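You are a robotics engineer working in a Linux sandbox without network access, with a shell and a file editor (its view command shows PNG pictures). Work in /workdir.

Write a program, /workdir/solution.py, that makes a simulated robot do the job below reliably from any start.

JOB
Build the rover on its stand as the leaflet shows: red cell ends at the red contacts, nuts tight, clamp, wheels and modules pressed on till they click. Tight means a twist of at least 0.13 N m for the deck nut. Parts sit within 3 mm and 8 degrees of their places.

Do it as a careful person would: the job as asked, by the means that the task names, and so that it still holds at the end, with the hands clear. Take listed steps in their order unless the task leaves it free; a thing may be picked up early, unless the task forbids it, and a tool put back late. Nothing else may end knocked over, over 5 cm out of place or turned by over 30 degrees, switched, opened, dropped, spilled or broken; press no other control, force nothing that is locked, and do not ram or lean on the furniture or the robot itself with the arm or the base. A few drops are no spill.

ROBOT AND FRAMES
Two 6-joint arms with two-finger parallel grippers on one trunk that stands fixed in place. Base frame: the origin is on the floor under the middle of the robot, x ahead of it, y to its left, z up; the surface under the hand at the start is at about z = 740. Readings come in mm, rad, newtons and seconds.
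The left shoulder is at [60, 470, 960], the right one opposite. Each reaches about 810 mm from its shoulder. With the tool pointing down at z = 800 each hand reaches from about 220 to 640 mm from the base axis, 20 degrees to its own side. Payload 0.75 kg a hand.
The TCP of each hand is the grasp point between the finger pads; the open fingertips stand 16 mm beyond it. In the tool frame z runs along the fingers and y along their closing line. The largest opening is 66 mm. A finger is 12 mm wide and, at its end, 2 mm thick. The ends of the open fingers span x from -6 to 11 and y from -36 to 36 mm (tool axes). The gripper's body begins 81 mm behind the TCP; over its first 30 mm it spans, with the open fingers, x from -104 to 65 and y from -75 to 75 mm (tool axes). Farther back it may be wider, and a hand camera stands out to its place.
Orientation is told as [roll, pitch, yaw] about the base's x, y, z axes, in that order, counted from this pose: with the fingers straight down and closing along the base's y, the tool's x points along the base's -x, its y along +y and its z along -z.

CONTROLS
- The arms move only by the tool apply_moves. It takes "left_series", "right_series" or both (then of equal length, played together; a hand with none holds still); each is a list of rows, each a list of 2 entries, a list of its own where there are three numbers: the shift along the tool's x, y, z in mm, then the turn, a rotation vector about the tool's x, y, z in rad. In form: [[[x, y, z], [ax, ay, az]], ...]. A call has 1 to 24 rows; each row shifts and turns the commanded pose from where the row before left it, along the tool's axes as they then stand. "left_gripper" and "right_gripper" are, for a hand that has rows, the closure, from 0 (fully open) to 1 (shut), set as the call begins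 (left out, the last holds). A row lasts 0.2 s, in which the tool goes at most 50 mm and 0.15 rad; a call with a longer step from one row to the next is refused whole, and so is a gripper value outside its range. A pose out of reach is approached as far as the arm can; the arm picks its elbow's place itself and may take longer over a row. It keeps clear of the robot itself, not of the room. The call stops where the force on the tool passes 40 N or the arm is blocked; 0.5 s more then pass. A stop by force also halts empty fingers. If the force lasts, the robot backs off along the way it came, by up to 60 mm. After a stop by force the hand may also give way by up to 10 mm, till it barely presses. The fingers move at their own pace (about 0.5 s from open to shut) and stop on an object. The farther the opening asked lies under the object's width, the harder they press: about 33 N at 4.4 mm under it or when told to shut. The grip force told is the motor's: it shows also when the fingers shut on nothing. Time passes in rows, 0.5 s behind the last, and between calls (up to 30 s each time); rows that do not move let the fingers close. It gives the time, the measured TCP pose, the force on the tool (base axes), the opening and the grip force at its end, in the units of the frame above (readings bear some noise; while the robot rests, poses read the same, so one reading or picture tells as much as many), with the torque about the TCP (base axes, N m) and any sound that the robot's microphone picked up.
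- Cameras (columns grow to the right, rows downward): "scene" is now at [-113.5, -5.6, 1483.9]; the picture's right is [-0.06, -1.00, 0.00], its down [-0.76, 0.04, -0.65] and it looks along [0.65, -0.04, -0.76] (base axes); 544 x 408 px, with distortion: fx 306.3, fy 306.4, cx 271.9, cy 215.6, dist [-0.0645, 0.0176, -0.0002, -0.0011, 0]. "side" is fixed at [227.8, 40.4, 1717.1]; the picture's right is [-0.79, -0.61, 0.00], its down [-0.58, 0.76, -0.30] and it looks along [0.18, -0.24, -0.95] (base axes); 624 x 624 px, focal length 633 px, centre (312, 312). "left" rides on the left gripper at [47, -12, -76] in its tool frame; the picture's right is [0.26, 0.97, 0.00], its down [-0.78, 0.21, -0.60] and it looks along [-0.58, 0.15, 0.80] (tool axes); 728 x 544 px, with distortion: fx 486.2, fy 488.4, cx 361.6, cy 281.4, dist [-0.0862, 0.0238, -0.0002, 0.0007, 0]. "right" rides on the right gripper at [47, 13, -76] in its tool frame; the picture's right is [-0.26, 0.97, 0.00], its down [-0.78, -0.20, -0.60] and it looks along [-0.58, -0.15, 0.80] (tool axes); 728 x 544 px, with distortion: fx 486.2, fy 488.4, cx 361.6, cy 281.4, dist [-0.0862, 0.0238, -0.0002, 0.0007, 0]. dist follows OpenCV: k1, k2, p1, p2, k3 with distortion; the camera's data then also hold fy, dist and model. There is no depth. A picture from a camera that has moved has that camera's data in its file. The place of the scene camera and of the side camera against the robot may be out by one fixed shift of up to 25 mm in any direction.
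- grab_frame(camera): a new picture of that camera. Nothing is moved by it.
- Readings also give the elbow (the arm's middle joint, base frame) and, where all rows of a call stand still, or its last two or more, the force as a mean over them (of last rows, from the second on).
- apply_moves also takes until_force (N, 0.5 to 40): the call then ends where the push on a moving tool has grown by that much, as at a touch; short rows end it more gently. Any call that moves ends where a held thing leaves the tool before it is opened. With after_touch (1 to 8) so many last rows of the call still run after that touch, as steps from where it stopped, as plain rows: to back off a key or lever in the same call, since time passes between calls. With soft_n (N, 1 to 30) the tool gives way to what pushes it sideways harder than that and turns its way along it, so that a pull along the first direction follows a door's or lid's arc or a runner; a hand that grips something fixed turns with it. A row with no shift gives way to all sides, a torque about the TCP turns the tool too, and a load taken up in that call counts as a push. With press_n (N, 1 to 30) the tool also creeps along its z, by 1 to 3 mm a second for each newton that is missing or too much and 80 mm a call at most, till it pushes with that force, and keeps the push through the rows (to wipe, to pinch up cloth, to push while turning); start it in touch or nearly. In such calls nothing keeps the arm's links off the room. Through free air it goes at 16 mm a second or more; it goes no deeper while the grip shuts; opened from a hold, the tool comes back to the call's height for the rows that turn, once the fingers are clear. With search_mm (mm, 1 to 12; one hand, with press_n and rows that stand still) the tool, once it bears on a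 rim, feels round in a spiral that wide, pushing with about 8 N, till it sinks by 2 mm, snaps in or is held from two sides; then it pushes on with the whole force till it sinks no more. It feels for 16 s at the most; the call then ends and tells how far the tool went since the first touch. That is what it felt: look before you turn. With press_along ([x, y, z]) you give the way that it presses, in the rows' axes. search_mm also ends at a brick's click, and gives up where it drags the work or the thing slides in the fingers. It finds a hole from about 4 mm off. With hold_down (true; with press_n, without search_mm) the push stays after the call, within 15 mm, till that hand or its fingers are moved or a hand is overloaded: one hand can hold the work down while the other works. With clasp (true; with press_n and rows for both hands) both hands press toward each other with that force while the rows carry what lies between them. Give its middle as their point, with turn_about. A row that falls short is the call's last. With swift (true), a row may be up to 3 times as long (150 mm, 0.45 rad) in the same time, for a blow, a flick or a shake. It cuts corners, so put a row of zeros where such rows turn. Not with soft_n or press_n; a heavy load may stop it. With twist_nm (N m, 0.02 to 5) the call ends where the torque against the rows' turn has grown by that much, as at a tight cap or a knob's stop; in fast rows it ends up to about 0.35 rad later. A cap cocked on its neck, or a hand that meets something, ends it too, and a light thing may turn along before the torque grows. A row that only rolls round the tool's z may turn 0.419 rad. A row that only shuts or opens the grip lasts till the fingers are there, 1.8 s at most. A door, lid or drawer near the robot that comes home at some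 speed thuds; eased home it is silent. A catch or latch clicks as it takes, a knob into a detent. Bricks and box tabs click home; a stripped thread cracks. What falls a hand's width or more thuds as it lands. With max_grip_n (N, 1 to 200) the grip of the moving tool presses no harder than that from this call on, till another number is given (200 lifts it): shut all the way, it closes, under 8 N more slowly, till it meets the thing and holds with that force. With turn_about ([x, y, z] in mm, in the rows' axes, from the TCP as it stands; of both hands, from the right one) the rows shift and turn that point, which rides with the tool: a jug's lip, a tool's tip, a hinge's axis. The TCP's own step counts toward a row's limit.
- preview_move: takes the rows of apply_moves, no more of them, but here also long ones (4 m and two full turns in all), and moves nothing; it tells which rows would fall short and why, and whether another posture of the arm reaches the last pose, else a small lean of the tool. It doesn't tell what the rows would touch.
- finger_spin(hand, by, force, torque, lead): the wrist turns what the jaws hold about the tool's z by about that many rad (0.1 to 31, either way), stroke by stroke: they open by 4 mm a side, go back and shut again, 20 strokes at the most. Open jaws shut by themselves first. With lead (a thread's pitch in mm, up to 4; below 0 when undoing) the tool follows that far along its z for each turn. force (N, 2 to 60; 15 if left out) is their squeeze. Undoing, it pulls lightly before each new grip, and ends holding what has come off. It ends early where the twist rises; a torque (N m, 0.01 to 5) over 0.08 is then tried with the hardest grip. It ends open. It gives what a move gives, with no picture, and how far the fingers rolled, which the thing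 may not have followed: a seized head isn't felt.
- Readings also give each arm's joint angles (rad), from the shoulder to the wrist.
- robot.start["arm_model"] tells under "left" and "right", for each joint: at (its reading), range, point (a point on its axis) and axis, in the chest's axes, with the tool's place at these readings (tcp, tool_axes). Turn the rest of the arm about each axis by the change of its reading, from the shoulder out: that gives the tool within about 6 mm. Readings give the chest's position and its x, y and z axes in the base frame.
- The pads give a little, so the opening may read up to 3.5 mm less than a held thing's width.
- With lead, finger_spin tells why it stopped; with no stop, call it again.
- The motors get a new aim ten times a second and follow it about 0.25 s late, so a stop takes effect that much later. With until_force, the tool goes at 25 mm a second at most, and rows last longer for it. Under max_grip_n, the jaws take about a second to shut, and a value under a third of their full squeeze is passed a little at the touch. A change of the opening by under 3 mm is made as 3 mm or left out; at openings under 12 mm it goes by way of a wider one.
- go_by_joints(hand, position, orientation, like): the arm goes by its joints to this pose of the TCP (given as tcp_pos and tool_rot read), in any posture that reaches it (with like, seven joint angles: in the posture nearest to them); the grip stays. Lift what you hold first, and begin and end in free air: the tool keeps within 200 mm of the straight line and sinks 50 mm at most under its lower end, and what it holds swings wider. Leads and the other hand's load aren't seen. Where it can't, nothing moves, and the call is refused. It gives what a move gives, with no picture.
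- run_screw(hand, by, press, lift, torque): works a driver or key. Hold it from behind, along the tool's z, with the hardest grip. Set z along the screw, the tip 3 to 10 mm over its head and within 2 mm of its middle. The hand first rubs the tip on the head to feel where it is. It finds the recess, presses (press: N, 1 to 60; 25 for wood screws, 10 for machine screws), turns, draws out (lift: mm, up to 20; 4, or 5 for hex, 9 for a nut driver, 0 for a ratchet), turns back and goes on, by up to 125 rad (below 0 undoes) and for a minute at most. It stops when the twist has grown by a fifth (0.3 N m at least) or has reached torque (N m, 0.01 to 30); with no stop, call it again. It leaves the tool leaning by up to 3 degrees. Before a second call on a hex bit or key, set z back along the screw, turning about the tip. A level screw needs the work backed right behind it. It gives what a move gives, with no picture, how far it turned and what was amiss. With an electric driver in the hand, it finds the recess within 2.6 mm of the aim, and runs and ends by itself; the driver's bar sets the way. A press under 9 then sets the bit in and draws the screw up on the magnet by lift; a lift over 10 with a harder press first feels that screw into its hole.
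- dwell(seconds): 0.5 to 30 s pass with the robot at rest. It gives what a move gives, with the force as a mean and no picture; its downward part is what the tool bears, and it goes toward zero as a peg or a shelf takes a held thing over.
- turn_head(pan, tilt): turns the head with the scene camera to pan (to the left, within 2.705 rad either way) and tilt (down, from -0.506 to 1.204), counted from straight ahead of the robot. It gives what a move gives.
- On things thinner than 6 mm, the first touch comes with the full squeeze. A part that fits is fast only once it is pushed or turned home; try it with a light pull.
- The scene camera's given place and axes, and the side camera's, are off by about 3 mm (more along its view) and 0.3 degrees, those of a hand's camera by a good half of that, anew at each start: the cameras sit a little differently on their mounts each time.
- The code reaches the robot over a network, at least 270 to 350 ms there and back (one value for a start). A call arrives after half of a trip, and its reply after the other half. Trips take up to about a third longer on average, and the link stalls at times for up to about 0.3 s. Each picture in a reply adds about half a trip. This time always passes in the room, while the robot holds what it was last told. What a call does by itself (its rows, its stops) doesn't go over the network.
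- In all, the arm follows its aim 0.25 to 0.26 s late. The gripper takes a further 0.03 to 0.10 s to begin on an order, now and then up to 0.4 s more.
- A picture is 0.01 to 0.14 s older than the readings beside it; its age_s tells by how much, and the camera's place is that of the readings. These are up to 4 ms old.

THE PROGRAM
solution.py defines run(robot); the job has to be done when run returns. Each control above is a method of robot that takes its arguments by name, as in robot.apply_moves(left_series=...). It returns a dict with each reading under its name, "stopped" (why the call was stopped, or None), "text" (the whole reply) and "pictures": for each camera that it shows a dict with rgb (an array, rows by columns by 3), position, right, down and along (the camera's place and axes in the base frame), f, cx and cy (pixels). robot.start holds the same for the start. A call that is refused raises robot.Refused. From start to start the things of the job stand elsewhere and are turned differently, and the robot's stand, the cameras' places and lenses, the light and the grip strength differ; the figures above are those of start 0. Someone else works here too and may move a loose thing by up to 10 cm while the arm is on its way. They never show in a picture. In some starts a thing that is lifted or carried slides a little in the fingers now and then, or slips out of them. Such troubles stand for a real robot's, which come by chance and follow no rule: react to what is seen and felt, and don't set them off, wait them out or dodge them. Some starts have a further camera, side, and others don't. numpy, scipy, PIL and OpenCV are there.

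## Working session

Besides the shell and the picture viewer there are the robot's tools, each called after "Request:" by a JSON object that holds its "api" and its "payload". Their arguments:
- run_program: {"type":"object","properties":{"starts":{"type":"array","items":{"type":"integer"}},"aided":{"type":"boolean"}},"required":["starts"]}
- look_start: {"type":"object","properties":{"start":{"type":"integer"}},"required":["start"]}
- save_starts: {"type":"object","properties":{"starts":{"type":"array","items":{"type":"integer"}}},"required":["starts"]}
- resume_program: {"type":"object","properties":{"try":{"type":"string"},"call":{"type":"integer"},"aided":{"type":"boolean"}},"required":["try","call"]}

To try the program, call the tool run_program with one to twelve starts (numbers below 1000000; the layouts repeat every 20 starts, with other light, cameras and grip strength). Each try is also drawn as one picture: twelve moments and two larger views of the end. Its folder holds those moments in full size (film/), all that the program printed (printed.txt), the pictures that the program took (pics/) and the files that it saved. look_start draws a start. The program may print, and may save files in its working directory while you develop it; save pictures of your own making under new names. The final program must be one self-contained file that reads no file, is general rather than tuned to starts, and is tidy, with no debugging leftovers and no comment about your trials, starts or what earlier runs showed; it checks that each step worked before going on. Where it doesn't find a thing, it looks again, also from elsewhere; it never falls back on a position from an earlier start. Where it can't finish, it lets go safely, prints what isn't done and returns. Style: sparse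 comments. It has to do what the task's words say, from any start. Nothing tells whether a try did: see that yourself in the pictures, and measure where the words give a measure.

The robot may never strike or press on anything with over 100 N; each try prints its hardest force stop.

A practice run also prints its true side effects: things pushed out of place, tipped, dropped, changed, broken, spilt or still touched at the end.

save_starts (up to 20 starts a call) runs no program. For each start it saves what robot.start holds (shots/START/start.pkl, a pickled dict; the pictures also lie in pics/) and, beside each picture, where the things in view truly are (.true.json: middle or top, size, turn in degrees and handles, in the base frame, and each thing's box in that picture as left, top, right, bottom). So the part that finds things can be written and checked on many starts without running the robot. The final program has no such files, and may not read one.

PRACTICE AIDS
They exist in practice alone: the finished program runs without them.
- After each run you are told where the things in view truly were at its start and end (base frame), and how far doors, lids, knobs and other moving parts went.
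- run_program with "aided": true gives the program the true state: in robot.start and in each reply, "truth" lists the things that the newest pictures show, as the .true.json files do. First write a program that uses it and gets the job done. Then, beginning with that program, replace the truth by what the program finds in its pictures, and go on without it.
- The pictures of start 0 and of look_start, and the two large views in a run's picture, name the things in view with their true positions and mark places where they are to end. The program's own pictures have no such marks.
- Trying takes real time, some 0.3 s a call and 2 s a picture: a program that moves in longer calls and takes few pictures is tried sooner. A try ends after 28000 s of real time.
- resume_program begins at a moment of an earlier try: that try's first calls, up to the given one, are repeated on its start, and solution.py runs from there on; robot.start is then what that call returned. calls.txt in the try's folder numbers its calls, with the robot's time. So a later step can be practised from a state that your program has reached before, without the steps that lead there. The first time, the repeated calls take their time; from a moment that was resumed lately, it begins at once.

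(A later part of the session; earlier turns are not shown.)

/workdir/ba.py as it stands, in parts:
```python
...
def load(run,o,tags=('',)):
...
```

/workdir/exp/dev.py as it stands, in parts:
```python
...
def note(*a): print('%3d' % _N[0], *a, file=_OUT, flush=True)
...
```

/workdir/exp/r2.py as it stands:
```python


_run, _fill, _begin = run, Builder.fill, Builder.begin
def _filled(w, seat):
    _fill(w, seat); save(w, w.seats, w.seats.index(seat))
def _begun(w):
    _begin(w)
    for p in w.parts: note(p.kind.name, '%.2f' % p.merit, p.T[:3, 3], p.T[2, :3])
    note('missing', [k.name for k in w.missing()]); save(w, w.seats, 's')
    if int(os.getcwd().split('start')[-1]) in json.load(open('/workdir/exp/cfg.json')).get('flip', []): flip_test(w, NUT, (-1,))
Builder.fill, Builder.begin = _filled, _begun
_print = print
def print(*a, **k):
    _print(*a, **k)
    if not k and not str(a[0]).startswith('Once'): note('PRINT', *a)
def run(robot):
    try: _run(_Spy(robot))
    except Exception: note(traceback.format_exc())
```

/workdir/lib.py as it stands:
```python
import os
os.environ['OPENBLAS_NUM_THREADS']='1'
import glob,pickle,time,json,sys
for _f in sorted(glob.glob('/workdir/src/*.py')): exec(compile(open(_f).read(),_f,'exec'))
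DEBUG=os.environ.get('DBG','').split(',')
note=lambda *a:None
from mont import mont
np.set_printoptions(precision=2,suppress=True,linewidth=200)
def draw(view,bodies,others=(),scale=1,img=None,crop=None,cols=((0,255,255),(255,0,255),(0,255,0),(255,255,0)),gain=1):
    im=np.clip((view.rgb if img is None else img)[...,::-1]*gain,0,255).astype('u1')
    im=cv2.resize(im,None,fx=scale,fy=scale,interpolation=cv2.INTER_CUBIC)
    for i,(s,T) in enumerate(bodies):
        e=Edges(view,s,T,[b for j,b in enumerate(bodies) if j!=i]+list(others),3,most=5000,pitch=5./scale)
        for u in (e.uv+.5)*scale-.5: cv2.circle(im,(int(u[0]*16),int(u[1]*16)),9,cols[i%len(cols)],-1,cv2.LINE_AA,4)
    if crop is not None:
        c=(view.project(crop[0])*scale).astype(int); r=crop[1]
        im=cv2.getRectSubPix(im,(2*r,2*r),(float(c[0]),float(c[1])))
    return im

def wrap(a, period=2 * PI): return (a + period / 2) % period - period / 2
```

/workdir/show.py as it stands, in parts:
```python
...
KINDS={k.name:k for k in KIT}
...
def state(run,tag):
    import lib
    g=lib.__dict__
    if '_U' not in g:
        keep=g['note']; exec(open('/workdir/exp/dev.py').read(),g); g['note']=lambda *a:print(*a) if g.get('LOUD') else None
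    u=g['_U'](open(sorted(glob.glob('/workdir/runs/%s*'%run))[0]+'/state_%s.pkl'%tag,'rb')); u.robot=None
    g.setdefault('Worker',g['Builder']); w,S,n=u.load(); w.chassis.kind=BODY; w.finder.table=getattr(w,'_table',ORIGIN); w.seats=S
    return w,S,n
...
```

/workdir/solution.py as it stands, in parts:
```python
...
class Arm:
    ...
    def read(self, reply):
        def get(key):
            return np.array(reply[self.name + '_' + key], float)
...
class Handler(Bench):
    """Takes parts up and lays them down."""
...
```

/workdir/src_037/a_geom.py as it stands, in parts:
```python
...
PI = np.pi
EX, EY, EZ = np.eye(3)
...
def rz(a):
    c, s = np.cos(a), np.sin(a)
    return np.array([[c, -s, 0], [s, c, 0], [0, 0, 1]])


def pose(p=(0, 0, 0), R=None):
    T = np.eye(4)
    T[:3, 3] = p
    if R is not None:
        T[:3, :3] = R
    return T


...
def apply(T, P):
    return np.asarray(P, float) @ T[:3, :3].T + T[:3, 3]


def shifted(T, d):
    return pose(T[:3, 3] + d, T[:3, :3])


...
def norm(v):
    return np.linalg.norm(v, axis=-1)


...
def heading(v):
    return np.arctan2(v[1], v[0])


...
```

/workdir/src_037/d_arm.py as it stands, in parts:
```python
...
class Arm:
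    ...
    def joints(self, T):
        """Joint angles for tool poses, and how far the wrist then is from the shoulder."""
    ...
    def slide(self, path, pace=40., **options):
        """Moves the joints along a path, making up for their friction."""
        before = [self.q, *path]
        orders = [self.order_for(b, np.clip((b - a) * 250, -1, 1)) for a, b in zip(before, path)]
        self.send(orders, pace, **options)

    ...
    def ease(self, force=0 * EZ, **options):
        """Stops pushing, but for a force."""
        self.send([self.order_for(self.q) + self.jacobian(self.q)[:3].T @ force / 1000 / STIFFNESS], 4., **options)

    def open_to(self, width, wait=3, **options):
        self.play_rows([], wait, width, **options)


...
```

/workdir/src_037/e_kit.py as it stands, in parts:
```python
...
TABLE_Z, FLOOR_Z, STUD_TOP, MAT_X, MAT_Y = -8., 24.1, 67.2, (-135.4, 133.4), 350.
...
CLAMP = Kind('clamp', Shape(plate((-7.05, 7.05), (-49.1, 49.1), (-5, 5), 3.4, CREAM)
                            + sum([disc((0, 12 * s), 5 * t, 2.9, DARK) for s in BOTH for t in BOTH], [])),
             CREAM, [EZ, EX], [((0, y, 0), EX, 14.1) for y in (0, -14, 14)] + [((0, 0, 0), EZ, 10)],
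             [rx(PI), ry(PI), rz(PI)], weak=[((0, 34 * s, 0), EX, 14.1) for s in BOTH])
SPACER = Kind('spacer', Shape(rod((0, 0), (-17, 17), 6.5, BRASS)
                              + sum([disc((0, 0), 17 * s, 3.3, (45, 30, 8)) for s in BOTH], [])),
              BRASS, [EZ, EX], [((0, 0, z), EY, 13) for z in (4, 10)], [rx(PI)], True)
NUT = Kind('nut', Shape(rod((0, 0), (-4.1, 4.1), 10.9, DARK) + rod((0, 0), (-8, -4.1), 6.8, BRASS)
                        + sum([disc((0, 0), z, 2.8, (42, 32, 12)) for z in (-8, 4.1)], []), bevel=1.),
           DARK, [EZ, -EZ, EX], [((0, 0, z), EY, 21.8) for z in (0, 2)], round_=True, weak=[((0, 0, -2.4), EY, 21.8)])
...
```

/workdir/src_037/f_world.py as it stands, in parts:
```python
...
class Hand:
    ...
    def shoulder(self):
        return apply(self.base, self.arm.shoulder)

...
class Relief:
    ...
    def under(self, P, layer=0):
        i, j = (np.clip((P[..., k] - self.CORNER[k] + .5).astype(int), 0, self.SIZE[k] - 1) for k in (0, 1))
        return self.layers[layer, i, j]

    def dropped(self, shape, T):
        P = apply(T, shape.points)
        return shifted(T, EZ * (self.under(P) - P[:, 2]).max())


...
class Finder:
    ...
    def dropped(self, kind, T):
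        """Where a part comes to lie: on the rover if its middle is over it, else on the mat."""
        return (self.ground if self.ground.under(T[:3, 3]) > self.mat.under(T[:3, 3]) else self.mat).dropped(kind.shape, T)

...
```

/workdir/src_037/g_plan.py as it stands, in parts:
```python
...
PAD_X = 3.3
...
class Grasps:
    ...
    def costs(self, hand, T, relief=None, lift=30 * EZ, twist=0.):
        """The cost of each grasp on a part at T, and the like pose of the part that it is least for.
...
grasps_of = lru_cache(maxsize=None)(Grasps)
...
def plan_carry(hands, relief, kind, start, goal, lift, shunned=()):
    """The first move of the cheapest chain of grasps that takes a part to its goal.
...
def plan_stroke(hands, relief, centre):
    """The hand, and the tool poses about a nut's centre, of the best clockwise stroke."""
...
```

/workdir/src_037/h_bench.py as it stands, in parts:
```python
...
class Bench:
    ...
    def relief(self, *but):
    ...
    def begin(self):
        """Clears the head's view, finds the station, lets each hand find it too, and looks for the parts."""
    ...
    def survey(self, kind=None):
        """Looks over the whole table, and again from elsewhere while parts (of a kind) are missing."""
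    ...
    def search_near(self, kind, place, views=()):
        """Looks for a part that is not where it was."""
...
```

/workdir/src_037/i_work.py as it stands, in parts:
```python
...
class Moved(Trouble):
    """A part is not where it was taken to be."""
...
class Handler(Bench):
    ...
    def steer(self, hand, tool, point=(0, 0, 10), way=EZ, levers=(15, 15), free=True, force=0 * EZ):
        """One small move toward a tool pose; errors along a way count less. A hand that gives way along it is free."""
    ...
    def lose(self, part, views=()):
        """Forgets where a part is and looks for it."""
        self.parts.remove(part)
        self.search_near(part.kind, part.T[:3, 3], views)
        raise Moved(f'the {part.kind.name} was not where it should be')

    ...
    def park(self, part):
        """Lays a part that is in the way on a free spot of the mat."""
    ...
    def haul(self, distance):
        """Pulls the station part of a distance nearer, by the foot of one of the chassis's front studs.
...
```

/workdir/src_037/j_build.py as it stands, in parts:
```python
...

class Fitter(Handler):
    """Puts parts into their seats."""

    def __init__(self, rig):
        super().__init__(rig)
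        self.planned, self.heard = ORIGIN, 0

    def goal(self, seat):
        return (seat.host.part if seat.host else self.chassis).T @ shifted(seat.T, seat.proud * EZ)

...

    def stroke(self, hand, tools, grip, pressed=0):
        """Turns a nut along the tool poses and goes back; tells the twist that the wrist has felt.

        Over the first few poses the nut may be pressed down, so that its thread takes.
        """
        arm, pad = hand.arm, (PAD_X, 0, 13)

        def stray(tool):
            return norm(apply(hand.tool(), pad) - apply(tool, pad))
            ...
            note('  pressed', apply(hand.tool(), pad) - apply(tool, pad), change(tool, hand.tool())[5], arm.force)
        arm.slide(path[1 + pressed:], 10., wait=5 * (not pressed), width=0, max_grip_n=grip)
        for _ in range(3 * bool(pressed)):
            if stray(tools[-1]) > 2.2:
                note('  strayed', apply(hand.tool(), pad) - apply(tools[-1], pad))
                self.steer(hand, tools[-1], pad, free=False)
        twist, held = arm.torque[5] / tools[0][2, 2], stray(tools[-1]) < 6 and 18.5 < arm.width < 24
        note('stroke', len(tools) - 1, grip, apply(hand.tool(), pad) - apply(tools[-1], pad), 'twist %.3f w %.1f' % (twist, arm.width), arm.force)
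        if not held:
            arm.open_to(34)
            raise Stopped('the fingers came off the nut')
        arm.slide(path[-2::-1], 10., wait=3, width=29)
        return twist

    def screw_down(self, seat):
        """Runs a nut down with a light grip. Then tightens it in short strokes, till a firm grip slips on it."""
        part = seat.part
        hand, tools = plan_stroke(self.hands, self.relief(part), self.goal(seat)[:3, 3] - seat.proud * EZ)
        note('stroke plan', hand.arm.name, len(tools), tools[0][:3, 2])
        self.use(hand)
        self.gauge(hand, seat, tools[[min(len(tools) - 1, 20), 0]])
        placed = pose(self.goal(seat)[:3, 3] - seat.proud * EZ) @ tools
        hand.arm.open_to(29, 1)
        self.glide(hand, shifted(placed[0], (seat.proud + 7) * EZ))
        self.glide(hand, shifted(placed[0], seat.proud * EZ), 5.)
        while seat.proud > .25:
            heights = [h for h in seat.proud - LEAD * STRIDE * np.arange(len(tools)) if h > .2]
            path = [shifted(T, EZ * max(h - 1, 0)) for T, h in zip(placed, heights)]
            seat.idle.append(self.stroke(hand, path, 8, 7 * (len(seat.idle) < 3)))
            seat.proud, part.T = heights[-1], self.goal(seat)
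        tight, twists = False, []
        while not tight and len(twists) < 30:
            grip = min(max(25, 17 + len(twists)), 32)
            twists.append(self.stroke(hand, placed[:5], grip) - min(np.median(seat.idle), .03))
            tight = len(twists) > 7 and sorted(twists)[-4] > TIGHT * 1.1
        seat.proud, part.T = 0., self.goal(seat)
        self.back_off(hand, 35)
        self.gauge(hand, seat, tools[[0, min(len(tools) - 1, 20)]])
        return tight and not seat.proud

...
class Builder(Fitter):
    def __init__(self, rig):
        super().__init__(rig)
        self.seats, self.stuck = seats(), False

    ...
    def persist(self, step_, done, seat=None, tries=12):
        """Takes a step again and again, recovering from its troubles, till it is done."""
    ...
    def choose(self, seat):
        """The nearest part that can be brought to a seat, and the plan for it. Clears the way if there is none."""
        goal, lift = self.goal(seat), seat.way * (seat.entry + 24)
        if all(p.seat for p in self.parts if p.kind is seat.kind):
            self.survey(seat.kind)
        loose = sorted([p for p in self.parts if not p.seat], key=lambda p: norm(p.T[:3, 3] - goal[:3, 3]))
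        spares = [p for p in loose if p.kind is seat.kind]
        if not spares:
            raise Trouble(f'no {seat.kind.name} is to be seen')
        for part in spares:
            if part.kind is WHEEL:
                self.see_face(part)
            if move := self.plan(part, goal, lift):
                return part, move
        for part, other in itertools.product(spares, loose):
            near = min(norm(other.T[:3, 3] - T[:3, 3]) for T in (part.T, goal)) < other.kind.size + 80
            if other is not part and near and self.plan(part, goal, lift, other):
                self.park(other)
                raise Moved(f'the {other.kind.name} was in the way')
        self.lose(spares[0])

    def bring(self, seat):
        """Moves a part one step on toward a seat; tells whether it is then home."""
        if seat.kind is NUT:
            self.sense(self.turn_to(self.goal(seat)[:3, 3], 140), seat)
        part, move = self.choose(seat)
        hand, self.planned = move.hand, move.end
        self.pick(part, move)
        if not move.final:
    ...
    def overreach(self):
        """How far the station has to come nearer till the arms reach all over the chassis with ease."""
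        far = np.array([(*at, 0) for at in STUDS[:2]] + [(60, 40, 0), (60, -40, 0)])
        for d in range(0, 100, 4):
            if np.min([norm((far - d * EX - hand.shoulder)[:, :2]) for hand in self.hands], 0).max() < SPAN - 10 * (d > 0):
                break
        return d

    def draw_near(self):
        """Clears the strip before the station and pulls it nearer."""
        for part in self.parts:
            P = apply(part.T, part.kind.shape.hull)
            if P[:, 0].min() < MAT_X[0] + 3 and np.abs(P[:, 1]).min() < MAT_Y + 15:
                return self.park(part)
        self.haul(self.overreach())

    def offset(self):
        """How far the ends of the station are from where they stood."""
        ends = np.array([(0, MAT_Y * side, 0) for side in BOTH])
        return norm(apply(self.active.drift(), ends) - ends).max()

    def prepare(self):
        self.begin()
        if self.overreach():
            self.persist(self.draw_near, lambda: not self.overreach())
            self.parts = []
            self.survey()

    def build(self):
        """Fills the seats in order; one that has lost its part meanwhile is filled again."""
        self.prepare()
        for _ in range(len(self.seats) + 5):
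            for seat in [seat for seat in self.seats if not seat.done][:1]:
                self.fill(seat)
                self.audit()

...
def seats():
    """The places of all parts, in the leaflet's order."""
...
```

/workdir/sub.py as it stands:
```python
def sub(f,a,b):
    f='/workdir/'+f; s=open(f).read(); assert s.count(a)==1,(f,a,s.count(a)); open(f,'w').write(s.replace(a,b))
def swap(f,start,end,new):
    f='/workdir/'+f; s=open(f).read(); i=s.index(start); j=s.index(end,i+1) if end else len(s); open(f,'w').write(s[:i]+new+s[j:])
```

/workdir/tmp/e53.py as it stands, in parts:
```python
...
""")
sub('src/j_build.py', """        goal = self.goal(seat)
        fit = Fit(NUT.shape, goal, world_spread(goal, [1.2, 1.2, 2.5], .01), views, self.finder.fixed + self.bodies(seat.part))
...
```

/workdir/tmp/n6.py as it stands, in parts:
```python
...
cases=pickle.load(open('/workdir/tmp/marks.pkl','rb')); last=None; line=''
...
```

```bash
cd /workdir && cat > tmp/g4.py <<'E'
from show import *
name,tag=sys.argv[1:3]
kind=KINDS[name]
for run in sys.argv[3:]:
    w,S,n=state(run,tag)
    seat=[s for s in S if s.kind is kind and not s.done][0]
    part=[p for p in w.parts if p.kind is kind and not p.seat][0]
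    home=part.T[:3,3].copy()
    bases=[h.base.copy() for h in w.hands]; table=w.finder.table
    rng=np.random.default_rng(0); cases=[]; relief=w.relief(part)
    while len(cases)<30:
        a=rng.uniform(0,2*PI); at=home+rng.uniform(40,100)*np.array([np.cos(a),np.sin(a),0])
        T=w.finder.mat.dropped(kind.shape,pose(at,rz(rng.uniform(-.6,.6))@part.T[:3,:3])); P=apply(T,kind.shape.points)
        if (relief.under(P,2)>P[:,2].min()+1).any(): continue
        cases.append(T)
    G=grasps_of(kind); print(run,'home',home.round(),'shoulders',[h.shoulder[:2].round() for h in w.hands])
    for T in cases:
        part.T=T; out=[]
        for d in (0,40,80):
            for h,b in zip(w.hands,bases): h.base=shifted(b,d*EX)
            w.finder.table=shifted(table,d*EX)
            c=min((G.costs(h,T,w.relief(part),30*EZ,tw)[0]+G.cost).min() for h in w.hands for tw in ([0,.25,-.25,.45,-.45,.65,-.65,.85,-.85] if kind is CLAMP else [0]))
            out.append(c)
            if c<np.inf: break
        if len(out)>1: print('   ',T[:2,3].round(),round(heading(T[:,1])*57.3),np.round(out,1))
E
time ./py tmp/g4.py clamp 1 037_start500 036_start411 036_start416 037_start503 037_start514 037_start506 037_start510 037_start513; time ./py tmp/g4.py cell 4 037_start500 036_start411 036_start416  037_start506 037_start510 037_start513
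```

```text
037_start500 home [109. -92.   5.] shoulders [array([-406.,  611.]), array([-402., -332.])]
    [139.  -0.] 89 [inf 1.8]
    [140. -18.] 77 [inf 1.5]
036_start411 home [  83. -141.    5.] shoulders [array([-346.,  461.]), array([-349., -479.])]
    [124. -59.] -50 [inf 1.9]
    [ 145. -137.] -82 [inf 0.9]
036_start416 home [  99. -165.    5.] shoulders [array([-396.,  460.]), array([-396., -480.])]
    [140. -83.] 93 [inf 1.9]
037_start503 home [130. -43.   5.] shoulders [array([-351.,  408.]), array([-356., -531.])]
    [105.  -1.] 81 [inf 2.8]
    [128.   1.] 52 [inf 2.5]
    [141.  38.] 98 [inf 1.3]
037_start514 home [  76. -125.    5.] shoulders [array([-400.,  413.]), array([-403., -528.])]
    [117. -43.] 112 [inf 3.1]
    [133. -69.] 120 [inf 3.4]
    [106. -33.] 100 [inf 3.2]
037_start506 home [ 20. -88.   5.] shoulders [array([-453.,  562.]), array([-456., -381.])]
037_start510 home [  89. -112.    5.] shoulders [array([-397.,  472.]), array([-403., -469.])]
037_start513 home [ 113. -166.    5.] shoulders [array([-403.,  508.]), array([-407., -432.])]
    [154. -84.] 94 [inf 2.9]
    [ 193. -176.] 101 [inf  2.]
    [ 174. -118.] 120 [inf 2.3]
    [171. -87.] 118 [inf 2.4]
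    [ 194. -145.] 99 [inf 2.1]
037_start500 home [ 65. 150.   9.] shoulders [array([-405.,  611.]), array([-402., -332.])]
    [130.  75.] 31 [inf 3.3]
    [140. 140.] -12 [inf 4.7]
    [128. 181.] 17 [inf inf inf]
    [152. 147.] -1 [inf 8.4]
    [139. 117.] 22 [inf inf  3.]
036_start411 home [105. 150.   9.] shoulders [array([-346.,  460.]), array([-349., -479.])]
    [ 58. 108.] -146 [inf inf inf]
    [ 60. 125.] -147 [inf inf inf]
036_start416 home [105. 150.   9.] shoulders [array([-396.,  460.]), array([-396., -480.])]
    [ 58. 108.] -146 [inf inf inf]
    [136.  60.] 164 [inf 1.8]
    [ 60. 125.] -147 [inf inf inf]
037_start506 home [105. 150.   9.] shoulders [array([-453.,  561.]), array([-456., -381.])]
    [131. 117.] -164 [inf 5.3]
    [121.  98.] 149 [inf inf 3.9]
    [135.  88.] 162 [inf inf inf]
    [136.  60.] 164 [inf inf 3.6]
    [109.  79.] -150 [inf 3.6]
    [132.  81.] 166 [inf inf inf]
    [140. 108.] 155 [inf inf 3.9]
    [ 98. 105.] 173 [inf 5.2]
    [115.  56.] 154 [inf inf inf]
    [130.  85.] -146 [inf 5.2]
    [137.  96.] 168 [inf inf inf]
    [106.  84.] -174 [inf 6.2]
    [123.  79.] 161 [inf inf inf]
    [138.  82.] 178 [inf inf inf]
    [ 60. 125.] -147 [inf inf inf]
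    [ 98. 106.] 170 [inf 8.8]
037_start510 home [107. 150.   9.] shoulders [array([-397.,  472.]), array([-403., -469.])]
    [ 59. 109.] -146 [inf inf inf]
    [137.  60.] 164 [inf 2.4]
037_start513 home [107. 149.   9.] shoulders [array([-403.,  508.]), array([-407., -432.])]
    [148. 231.] -177 [inf 3.2]
    [172.  74.] -149 [inf 2.3]
    [137.  58.] 164 [inf 5.2]
    [188. 170.] -172 [inf 1.8]
    [134.  80.] 166 [inf 2.9]
    [159. 101.] 169 [inf 3.2]
real	1m33.544s
user	1m32.321s
sys	0m0.878s

real	0m9.769s
user	0m9.538s
sys	0m0.204s
```

```bash
cd /workdir && cat > tmp/e54.py <<'E'
from sub import *
J='src/j_build.py'
swap(J,"    def stroke(self, hand, tools, grip, pressed=0):","        if not held:",'''    def lead_in(self, hand, tools, grip):
        """Grips a nut whose thread may not have taken, and turns it along tool poses without letting it rise."""
        hand.arm.ease()
        hand.arm.open_to(0, 5, max_grip_n=grip)
        note('  closed', stray(hand, tools[0]))
        push = 2.
        for tool in tools[1:] @ pose(stray(hand, tools[0]) @ tools[0][:3, :3] * [1, 0, 1]):
            for _ in range(3):
                self.steer(hand, shifted(tool, -.7 * EZ), PAD, EZ, (10, 25), False, -push * EZ)
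                risen = stray(hand, tool)[2]
                note('  pressed', stray(hand, tool), '%.1f' % push, hand.arm.force)
                if not -1.3 < risen < .7:
                    push = np.clip(push + risen, 1, 7)
                if risen < .7:
                    break
        hand.arm.ease()

    def stroke(self, hand, tools, grip, led=0):
        """Turns a nut along tool poses, the first ones led, and goes back; tells the twist that the wrist has felt."""
        arm = hand.arm
        for _ in range(4):
            if norm(stray(hand, tools[0])) > 1.1:
                self.steer(hand, tools[0], PAD)
        if led:
            self.lead_in(hand, tools[:1 + led], grip)
        path = [hand.joints(T) for T in tools]
        arm.slide(path[1 + led:], 10., wait=5 * (not led), width=0, max_grip_n=grip)
        twist, held = arm.torque[5] / tools[0][2, 2], norm(stray(hand, tools[-1])) < 6 and 18.5 < arm.width < 24
        note('stroke', len(tools) - 1, grip, stray(hand, tools[-1]), 'twist %.3f w %.1f' % (twist, arm.width), arm.force)
''')
sub(J,"path = [shifted(T, EZ * max(h - 1, 0)) for T, h in zip(placed, heights)]","path = np.array([shifted(T, EZ * max(h - 1, 0)) for T, h in zip(placed, heights)])")
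sub(J,"self.stroke(hand, path, 8, 7 * (len(seat.idle) < 3))","self.stroke(hand, path, 8, 20 * (len(seat.idle) < 3))")
sub(J,'''class Fitter(Handler):
''','''PAD = np.array([PAD_X, 0, 13])


def stray(hand, tool):
    """How far the finger pads are from where a tool pose puts them."""
    return apply(hand.tool(), PAD) - apply(tool, PAD)


class Fitter(Handler):
''')
sub(J,"self.seats, self.stuck = seats(), False","self.seats, self.stuck, self.balked = seats(), False, None")
sub(J,'''                raise Moved(f'the {other.kind.name} was in the way')
        self.lose(spares[0])
''','''                raise Moved(f'the {other.kind.name} was in the way')
        if self.balked is seat and self.offset() < 100 and not any(p.seat for p in self.parts if p.kind is SPACER):
            nearer = self.hands[0].shoulder[0] + 50
            self.draw_near(lambda: nearer - self.hands[0].shoulder[0])
        else:
            self.balked = seat
            self.parts.remove(spares[0])
            self.search_near(seat.kind, spares[0].T[:3, 3])
        raise Moved(f'no grasp was found for the {seat.kind.name}')
''')
sub(J,'''"""The nearest part that can be brought to a seat, and the plan for it. Clears the way if there is none."""''',
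'''"""The nearest part that can be brought to a seat, and the plan for it.

        If there is none, it clears the way, looks again or, while the studs are bare, draws the station nearer.
        """''')
swap(J,"    def draw_near(self):","    def offset(self):",'''    def draw_near(self, lack):
        """Clears the strip before the station, pulls it nearer by lack(), and looks for the loose parts anew."""
        def pull():
            for part in self.parts:
                P = apply(part.T, part.kind.shape.hull)
                if P[:, 0].min() < MAT_X[0] + 3 and np.abs(P[:, 1]).min() < MAT_Y + 15:
                    return self.park(part)
            self.haul(lack())
        self.persist(pull, lambda: lack() < 10)
        self.parts = [part for part in self.parts if part.seat]
        self.survey()

''')
swap(J,"    def prepare(self):","    def build(self):","")
sub(J,"        self.prepare()\n","        self.begin()\n        if self.overreach():\n            self.draw_near(self.overreach)\n")
E
cat sub.py; PYTHONPATH=. python3 tmp/e54.py && diff src_037/j_build.py src/j_build.py
```

```text
def sub(f,a,b):
    f='/workdir/'+f; s=open(f).read(); assert s.count(a)==1,(f,a,s.count(a)); open(f,'w').write(s.replace(a,b))
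def swap(f,start,end,new):
    f='/workdir/'+f; s=open(f).read(); i=s.index(start); j=s.index(end,i+1) if end else len(s); open(f,'w').write(s[:i]+new+s[j:])
4a5,12
> PAD = np.array([PAD_X, 0, 13])
> 
> 
> def stray(hand, tool):
>     """How far the finger pads are from where a tool pose puts them."""
>     return apply(hand.tool(), PAD) - apply(tool, PAD)
> 
> 
204,212c212,231
<     def stroke(self, hand, tools, grip, pressed=0):
<         """Turns a nut along the tool poses and goes back; tells the twist that the wrist has felt.
< 
<         Over the first few poses the nut may be pressed down, so that its thread takes.
<         """
<         arm, pad = hand.arm, (PAD_X, 0, 13)
< 
<         def stray(tool):
<             return norm(apply(hand.tool(), pad) - apply(tool, pad))
---
>     def lead_in(self, hand, tools, grip):
>         """Grips a nut whose thread may not have taken, and turns it along tool poses without letting it rise."""
>         hand.arm.ease()
>         hand.arm.open_to(0, 5, max_grip_n=grip)
>         note('  closed', stray(hand, tools[0]))
>         push = 2.
>         for tool in tools[1:] @ pose(stray(hand, tools[0]) @ tools[0][:3, :3] * [1, 0, 1]):
>             for _ in range(3):
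>                 self.steer(hand, shifted(tool, -.7 * EZ), PAD, EZ, (10, 25), False, -push * EZ)
>                 risen = stray(hand, tool)[2]
>                 note('  pressed', stray(hand, tool), '%.1f' % push, hand.arm.force)
>                 if not -1.3 < risen < .7:
>                     push = np.clip(push + risen, 1, 7)
>                 if risen < .7:
>                     break
>         hand.arm.ease()
> 
>     def stroke(self, hand, tools, grip, led=0):
>         """Turns a nut along tool poses, the first ones led, and goes back; tells the twist that the wrist has felt."""
>         arm = hand.arm
214,215c233,236
<             if stray(tools[0]) > 1.1:
<                 self.steer(hand, tools[0], pad)
---
>             if norm(stray(hand, tools[0])) > 1.1:
>                 self.steer(hand, tools[0], PAD)
>         if led:
>             self.lead_in(hand, tools[:1 + led], grip)
217,228c238,240
<         if pressed:
<             arm.open_to(0, 5, max_grip_n=grip)
<         for tool in tools[1:1 + pressed]:
<             self.steer(hand, shifted(tool, -.7 * EZ), pad, EZ, (10, 25), False, -2 * EZ)
<             note('  pressed', apply(hand.tool(), pad) - apply(tool, pad), change(tool, hand.tool())[5], arm.force)
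<         arm.slide(path[1 + pressed:], 10., wait=5 * (not pressed), width=0, max_grip_n=grip)
<         for _ in range(3 * bool(pressed)):
<             if stray(tools[-1]) > 2.2:
<                 note('  strayed', apply(hand.tool(), pad) - apply(tools[-1], pad))
<                 self.steer(hand, tools[-1], pad, free=False)
<         twist, held = arm.torque[5] / tools[0][2, 2], stray(tools[-1]) < 6 and 18.5 < arm.width < 24
<         note('stroke', len(tools) - 1, grip, apply(hand.tool(), pad) - apply(tools[-1], pad), 'twist %.3f w %.1f' % (twist, arm.width), arm.force)
---
>         arm.slide(path[1 + led:], 10., wait=5 * (not led), width=0, max_grip_n=grip)
>         twist, held = arm.torque[5] / tools[0][2, 2], norm(stray(hand, tools[-1])) < 6 and 18.5 < arm.width < 24
>         note('stroke', len(tools) - 1, grip, stray(hand, tools[-1]), 'twist %.3f w %.1f' % (twist, arm.width), arm.force)
248,249c260,261
<             path = [shifted(T, EZ * max(h - 1, 0)) for T, h in zip(placed, heights)]
<             seat.idle.append(self.stroke(hand, path, 8, 7 * (len(seat.idle) < 3)))
---
>             path = np.array([shifted(T, EZ * max(h - 1, 0)) for T, h in zip(placed, heights)])
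>             seat.idle.append(self.stroke(hand, path, 8, 20 * (len(seat.idle) < 3)))
288c300
<         self.seats, self.stuck = seats(), False
---
>         self.seats, self.stuck, self.balked = seats(), False, None
340c352,355
<         """The nearest part that can be brought to a seat, and the plan for it. Clears the way if there is none."""
---
>         """The nearest part that can be brought to a seat, and the plan for it.
> 
>         If there is none, it clears the way, looks again or, while the studs are bare, draws the station nearer.
>         """
358c373,380
<         self.lose(spares[0])
---
>         if self.balked is seat and self.offset() < 100 and not any(p.seat for p in self.parts if p.kind is SPACER):
>             nearer = self.hands[0].shoulder[0] + 50
>             self.draw_near(lambda: nearer - self.hands[0].shoulder[0])
>         else:
>             self.balked = seat
>             self.parts.remove(spares[0])
>             self.search_near(seat.kind, spares[0].T[:3, 3])
>         raise Moved(f'no grasp was found for the {seat.kind.name}')
408,414c430,440
<     def draw_near(self):
<         """Clears the strip before the station and pulls it nearer."""
<         for part in self.parts:
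<             P = apply(part.T, part.kind.shape.hull)
<             if P[:, 0].min() < MAT_X[0] + 3 and np.abs(P[:, 1]).min() < MAT_Y + 15:
<                 return self.park(part)
<         self.haul(self.overreach())
---
>     def draw_near(self, lack):
>         """Clears the strip before the station, pulls it nearer by lack(), and looks for the loose parts anew."""
>         def pull():
>             for part in self.parts:
>                 P = apply(part.T, part.kind.shape.hull)
>                 if P[:, 0].min() < MAT_X[0] + 3 and np.abs(P[:, 1]).min() < MAT_Y + 15:
>                     return self.park(part)
>             self.haul(lack())
>         self.persist(pull, lambda: lack() < 10)
>         self.parts = [part for part in self.parts if part.seat]
>         self.survey()
421,427d446
<     def prepare(self):
<         self.begin()
<         if self.overreach():
<             self.persist(self.draw_near, lambda: not self.overreach())
<             self.parts = []
<             self.survey()
< 
430c449,451
<         self.prepare()
---
>         self.begin()
>         if self.overreach():
>             self.draw_near(self.overreach)
```

```bash
cd /workdir && sed -i 's/self.balked is seat and self.offset() < 100/self.balked is seat and self.offset() < 70/' src/j_build.py && cat > tmp/g5.py <<'E'
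from show import *
for run in sys.argv[1:]:
  for d in (0,50,100):
    out=[]
    for k in range(2,20):
        w,S,n=state(run,k-1); seat=S[k]
        for h in w.hands: h.base=shifted(h.base,d*EX)
        w.finder.table=shifted(w.finder.table,d*EX)
        goal,lift=w.goal(seat),seat.way*(seat.entry+24); c=np.inf
        for part in [p for p in w.parts if p.kind is seat.kind and not p.seat][:2]:
            if plan_carry(w.hands,w.relief(part),part.kind,part.T,goal,lift): c=min(c,plan_carry.note[0])
        out.append('%s%.0f'%(seat.kind.name[:2],c))
        if seat.kind is NUT:
            try: h,t=plan_stroke(w.hands,w.relief(),goal[:3,3]-5*EZ); out[-1]+='/%d'%len(t)
            except Trouble: out[-1]+='/X'
    print(run[-3:],d,*out,flush=True)
E
time ./py tmp/g5.py 036_start411 037_start503 037_start521 036_start409
```

```text
411 0 cl2 wh0 wh0 ce1 ce2 sp1 sp2 sp0 sp0 de0 nu0/21 nu1/23 nu0/52 nu0/52 co1 dr1 so9 ra8
411 50 cl2 wh0 wh0 ce1 ce1 sp0 sp1 sp0 sp0 de0 nu0/52 nu0/52 nu0/52 nu0/52 co2 dr1 so8 ra8
411 100 cl1 wh1 wh1 ce1 ce1 sp0 sp0 sp0 sp0 de0 nu0/52 nu0/52 nu0/52 nu0/52 coinf dr1 so3 ra5
503 0 cl10 wh0 wh0 ce1 ce1 sp2 sp4 sp0 sp0 de0 nu1/21 nu2/52 nu0/52 nu0/52 co1 dr1 so8 ra13
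503 50 cl3 wh0 wh0 ce1 ce1 sp1 sp2 sp0 sp0 de0 nu0/29 nu1/53 nu0/52 nu0/52 co1 dr1 so5 ra9
503 100 cl2 wh1 wh1 ce1 ce1 sp1 sp2 sp0 sp0 de0 nu0/52 nu0/53 nu0/53 nu0/52 coinf drinf so3 ra9
521 0 cl2 wh0 wh0 ce2 ce2 sp0 sp1 sp0 sp0 de0 nu0/52 nu0/20 nu0/53 nu1/52 co2 dr1 so9 ra10
521 50 cl1 wh0 wh0 ce1 ce1 sp0 sp0 sp0 sp0 de0 nu0/52 nu0/23 nu0/52 nu1/52 co2 dr1 so8 ra5
521 100 cl1 wh1 wh1 ce1 ce1 sp0 sp0 sp0 sp0 de0 nu0/52 nu0/52 nu0/52 nu1/52 coinf dr3 so4 ra4
409 0 cl1 wh0 wh1 ce2 ce3 sp0 sp0 sp0 sp0 de1 nu0/52 nu0/52 nu0/53 nu0/52 co5 dr1 so1 ra2
409 50 cl1 wh0 wh1 ce1 ce2 sp0 sp0 sp0 sp0 de1 nu0/52 nu0/52 nu0/52 nu0/53 co5 dr1 so1 ra2
409 100 cl1 wh2 wh2 ce1 ce1 sp0 sp0 sp0 sp0 de1 nu0/52 nuinf/52 nu3/52 nu3/52 co5 drinf so1 ra2
real	1m56.686s
user	1m54.275s
sys	0m2.140s
```

```bash
cd /workdir && cat > tmp/e55.py <<'E'
from sub import *
J='src/j_build.py'
sub(J,'''        if self.balked is seat and self.offset() < 70 and not any(p.seat for p in self.parts if p.kind is SPACER):
''','''        if self.balked is seat and self.may_draw_near():
''')
sub(J,"it clears the way, looks again or, while the studs are bare, draws the station nearer.","it clears the way or looks again; the next time, it draws the station nearer.")
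sub(J,'''    def draw_near(self, lack):''','''    def may_draw_near(self):
        """The station is pulled by a bare stud; it has to stay on the table and off the robot."""
        bare = not any(part.seat for part in self.parts if part.kind is SPACER)
        return bare and self.offset() < 70 and self.hands[0].shoulder[0] < -335

    def draw_near(self, lack):''')
E
PYTHONPATH=. python3 tmp/e55.py && cat >> exp/r2.py <<'E'
_plan2 = Handler.plan
def _balked(w, part, *a):
    want = json.load(open('/workdir/exp/cfg.json')).get('balk', {}).get(os.getcwd().split('start')[-1])
    if want and part.kind.name == want[0] and sum(s.done for s in w.seats) == want[1]:
        w.x0 = getattr(w, 'x0', w.hands[0].shoulder[0])
        if w.hands[0].shoulder[0] < w.x0 + 25: note('BALK'); return None
    return _plan2(w, part, *a)
Handler.plan = _balked
E
echo '{"balk": {"711": ["clamp", 2], "716": ["cell", 5], "706": ["cell", 6], "703": ["clamp", 2]}}' > exp/cfg.json
python3 build.py exp/dev.py exp/r2.py && python3 -c "import ast;ast.parse(open('/workdir/solution.py').read())"
```

```text
(no output)
```

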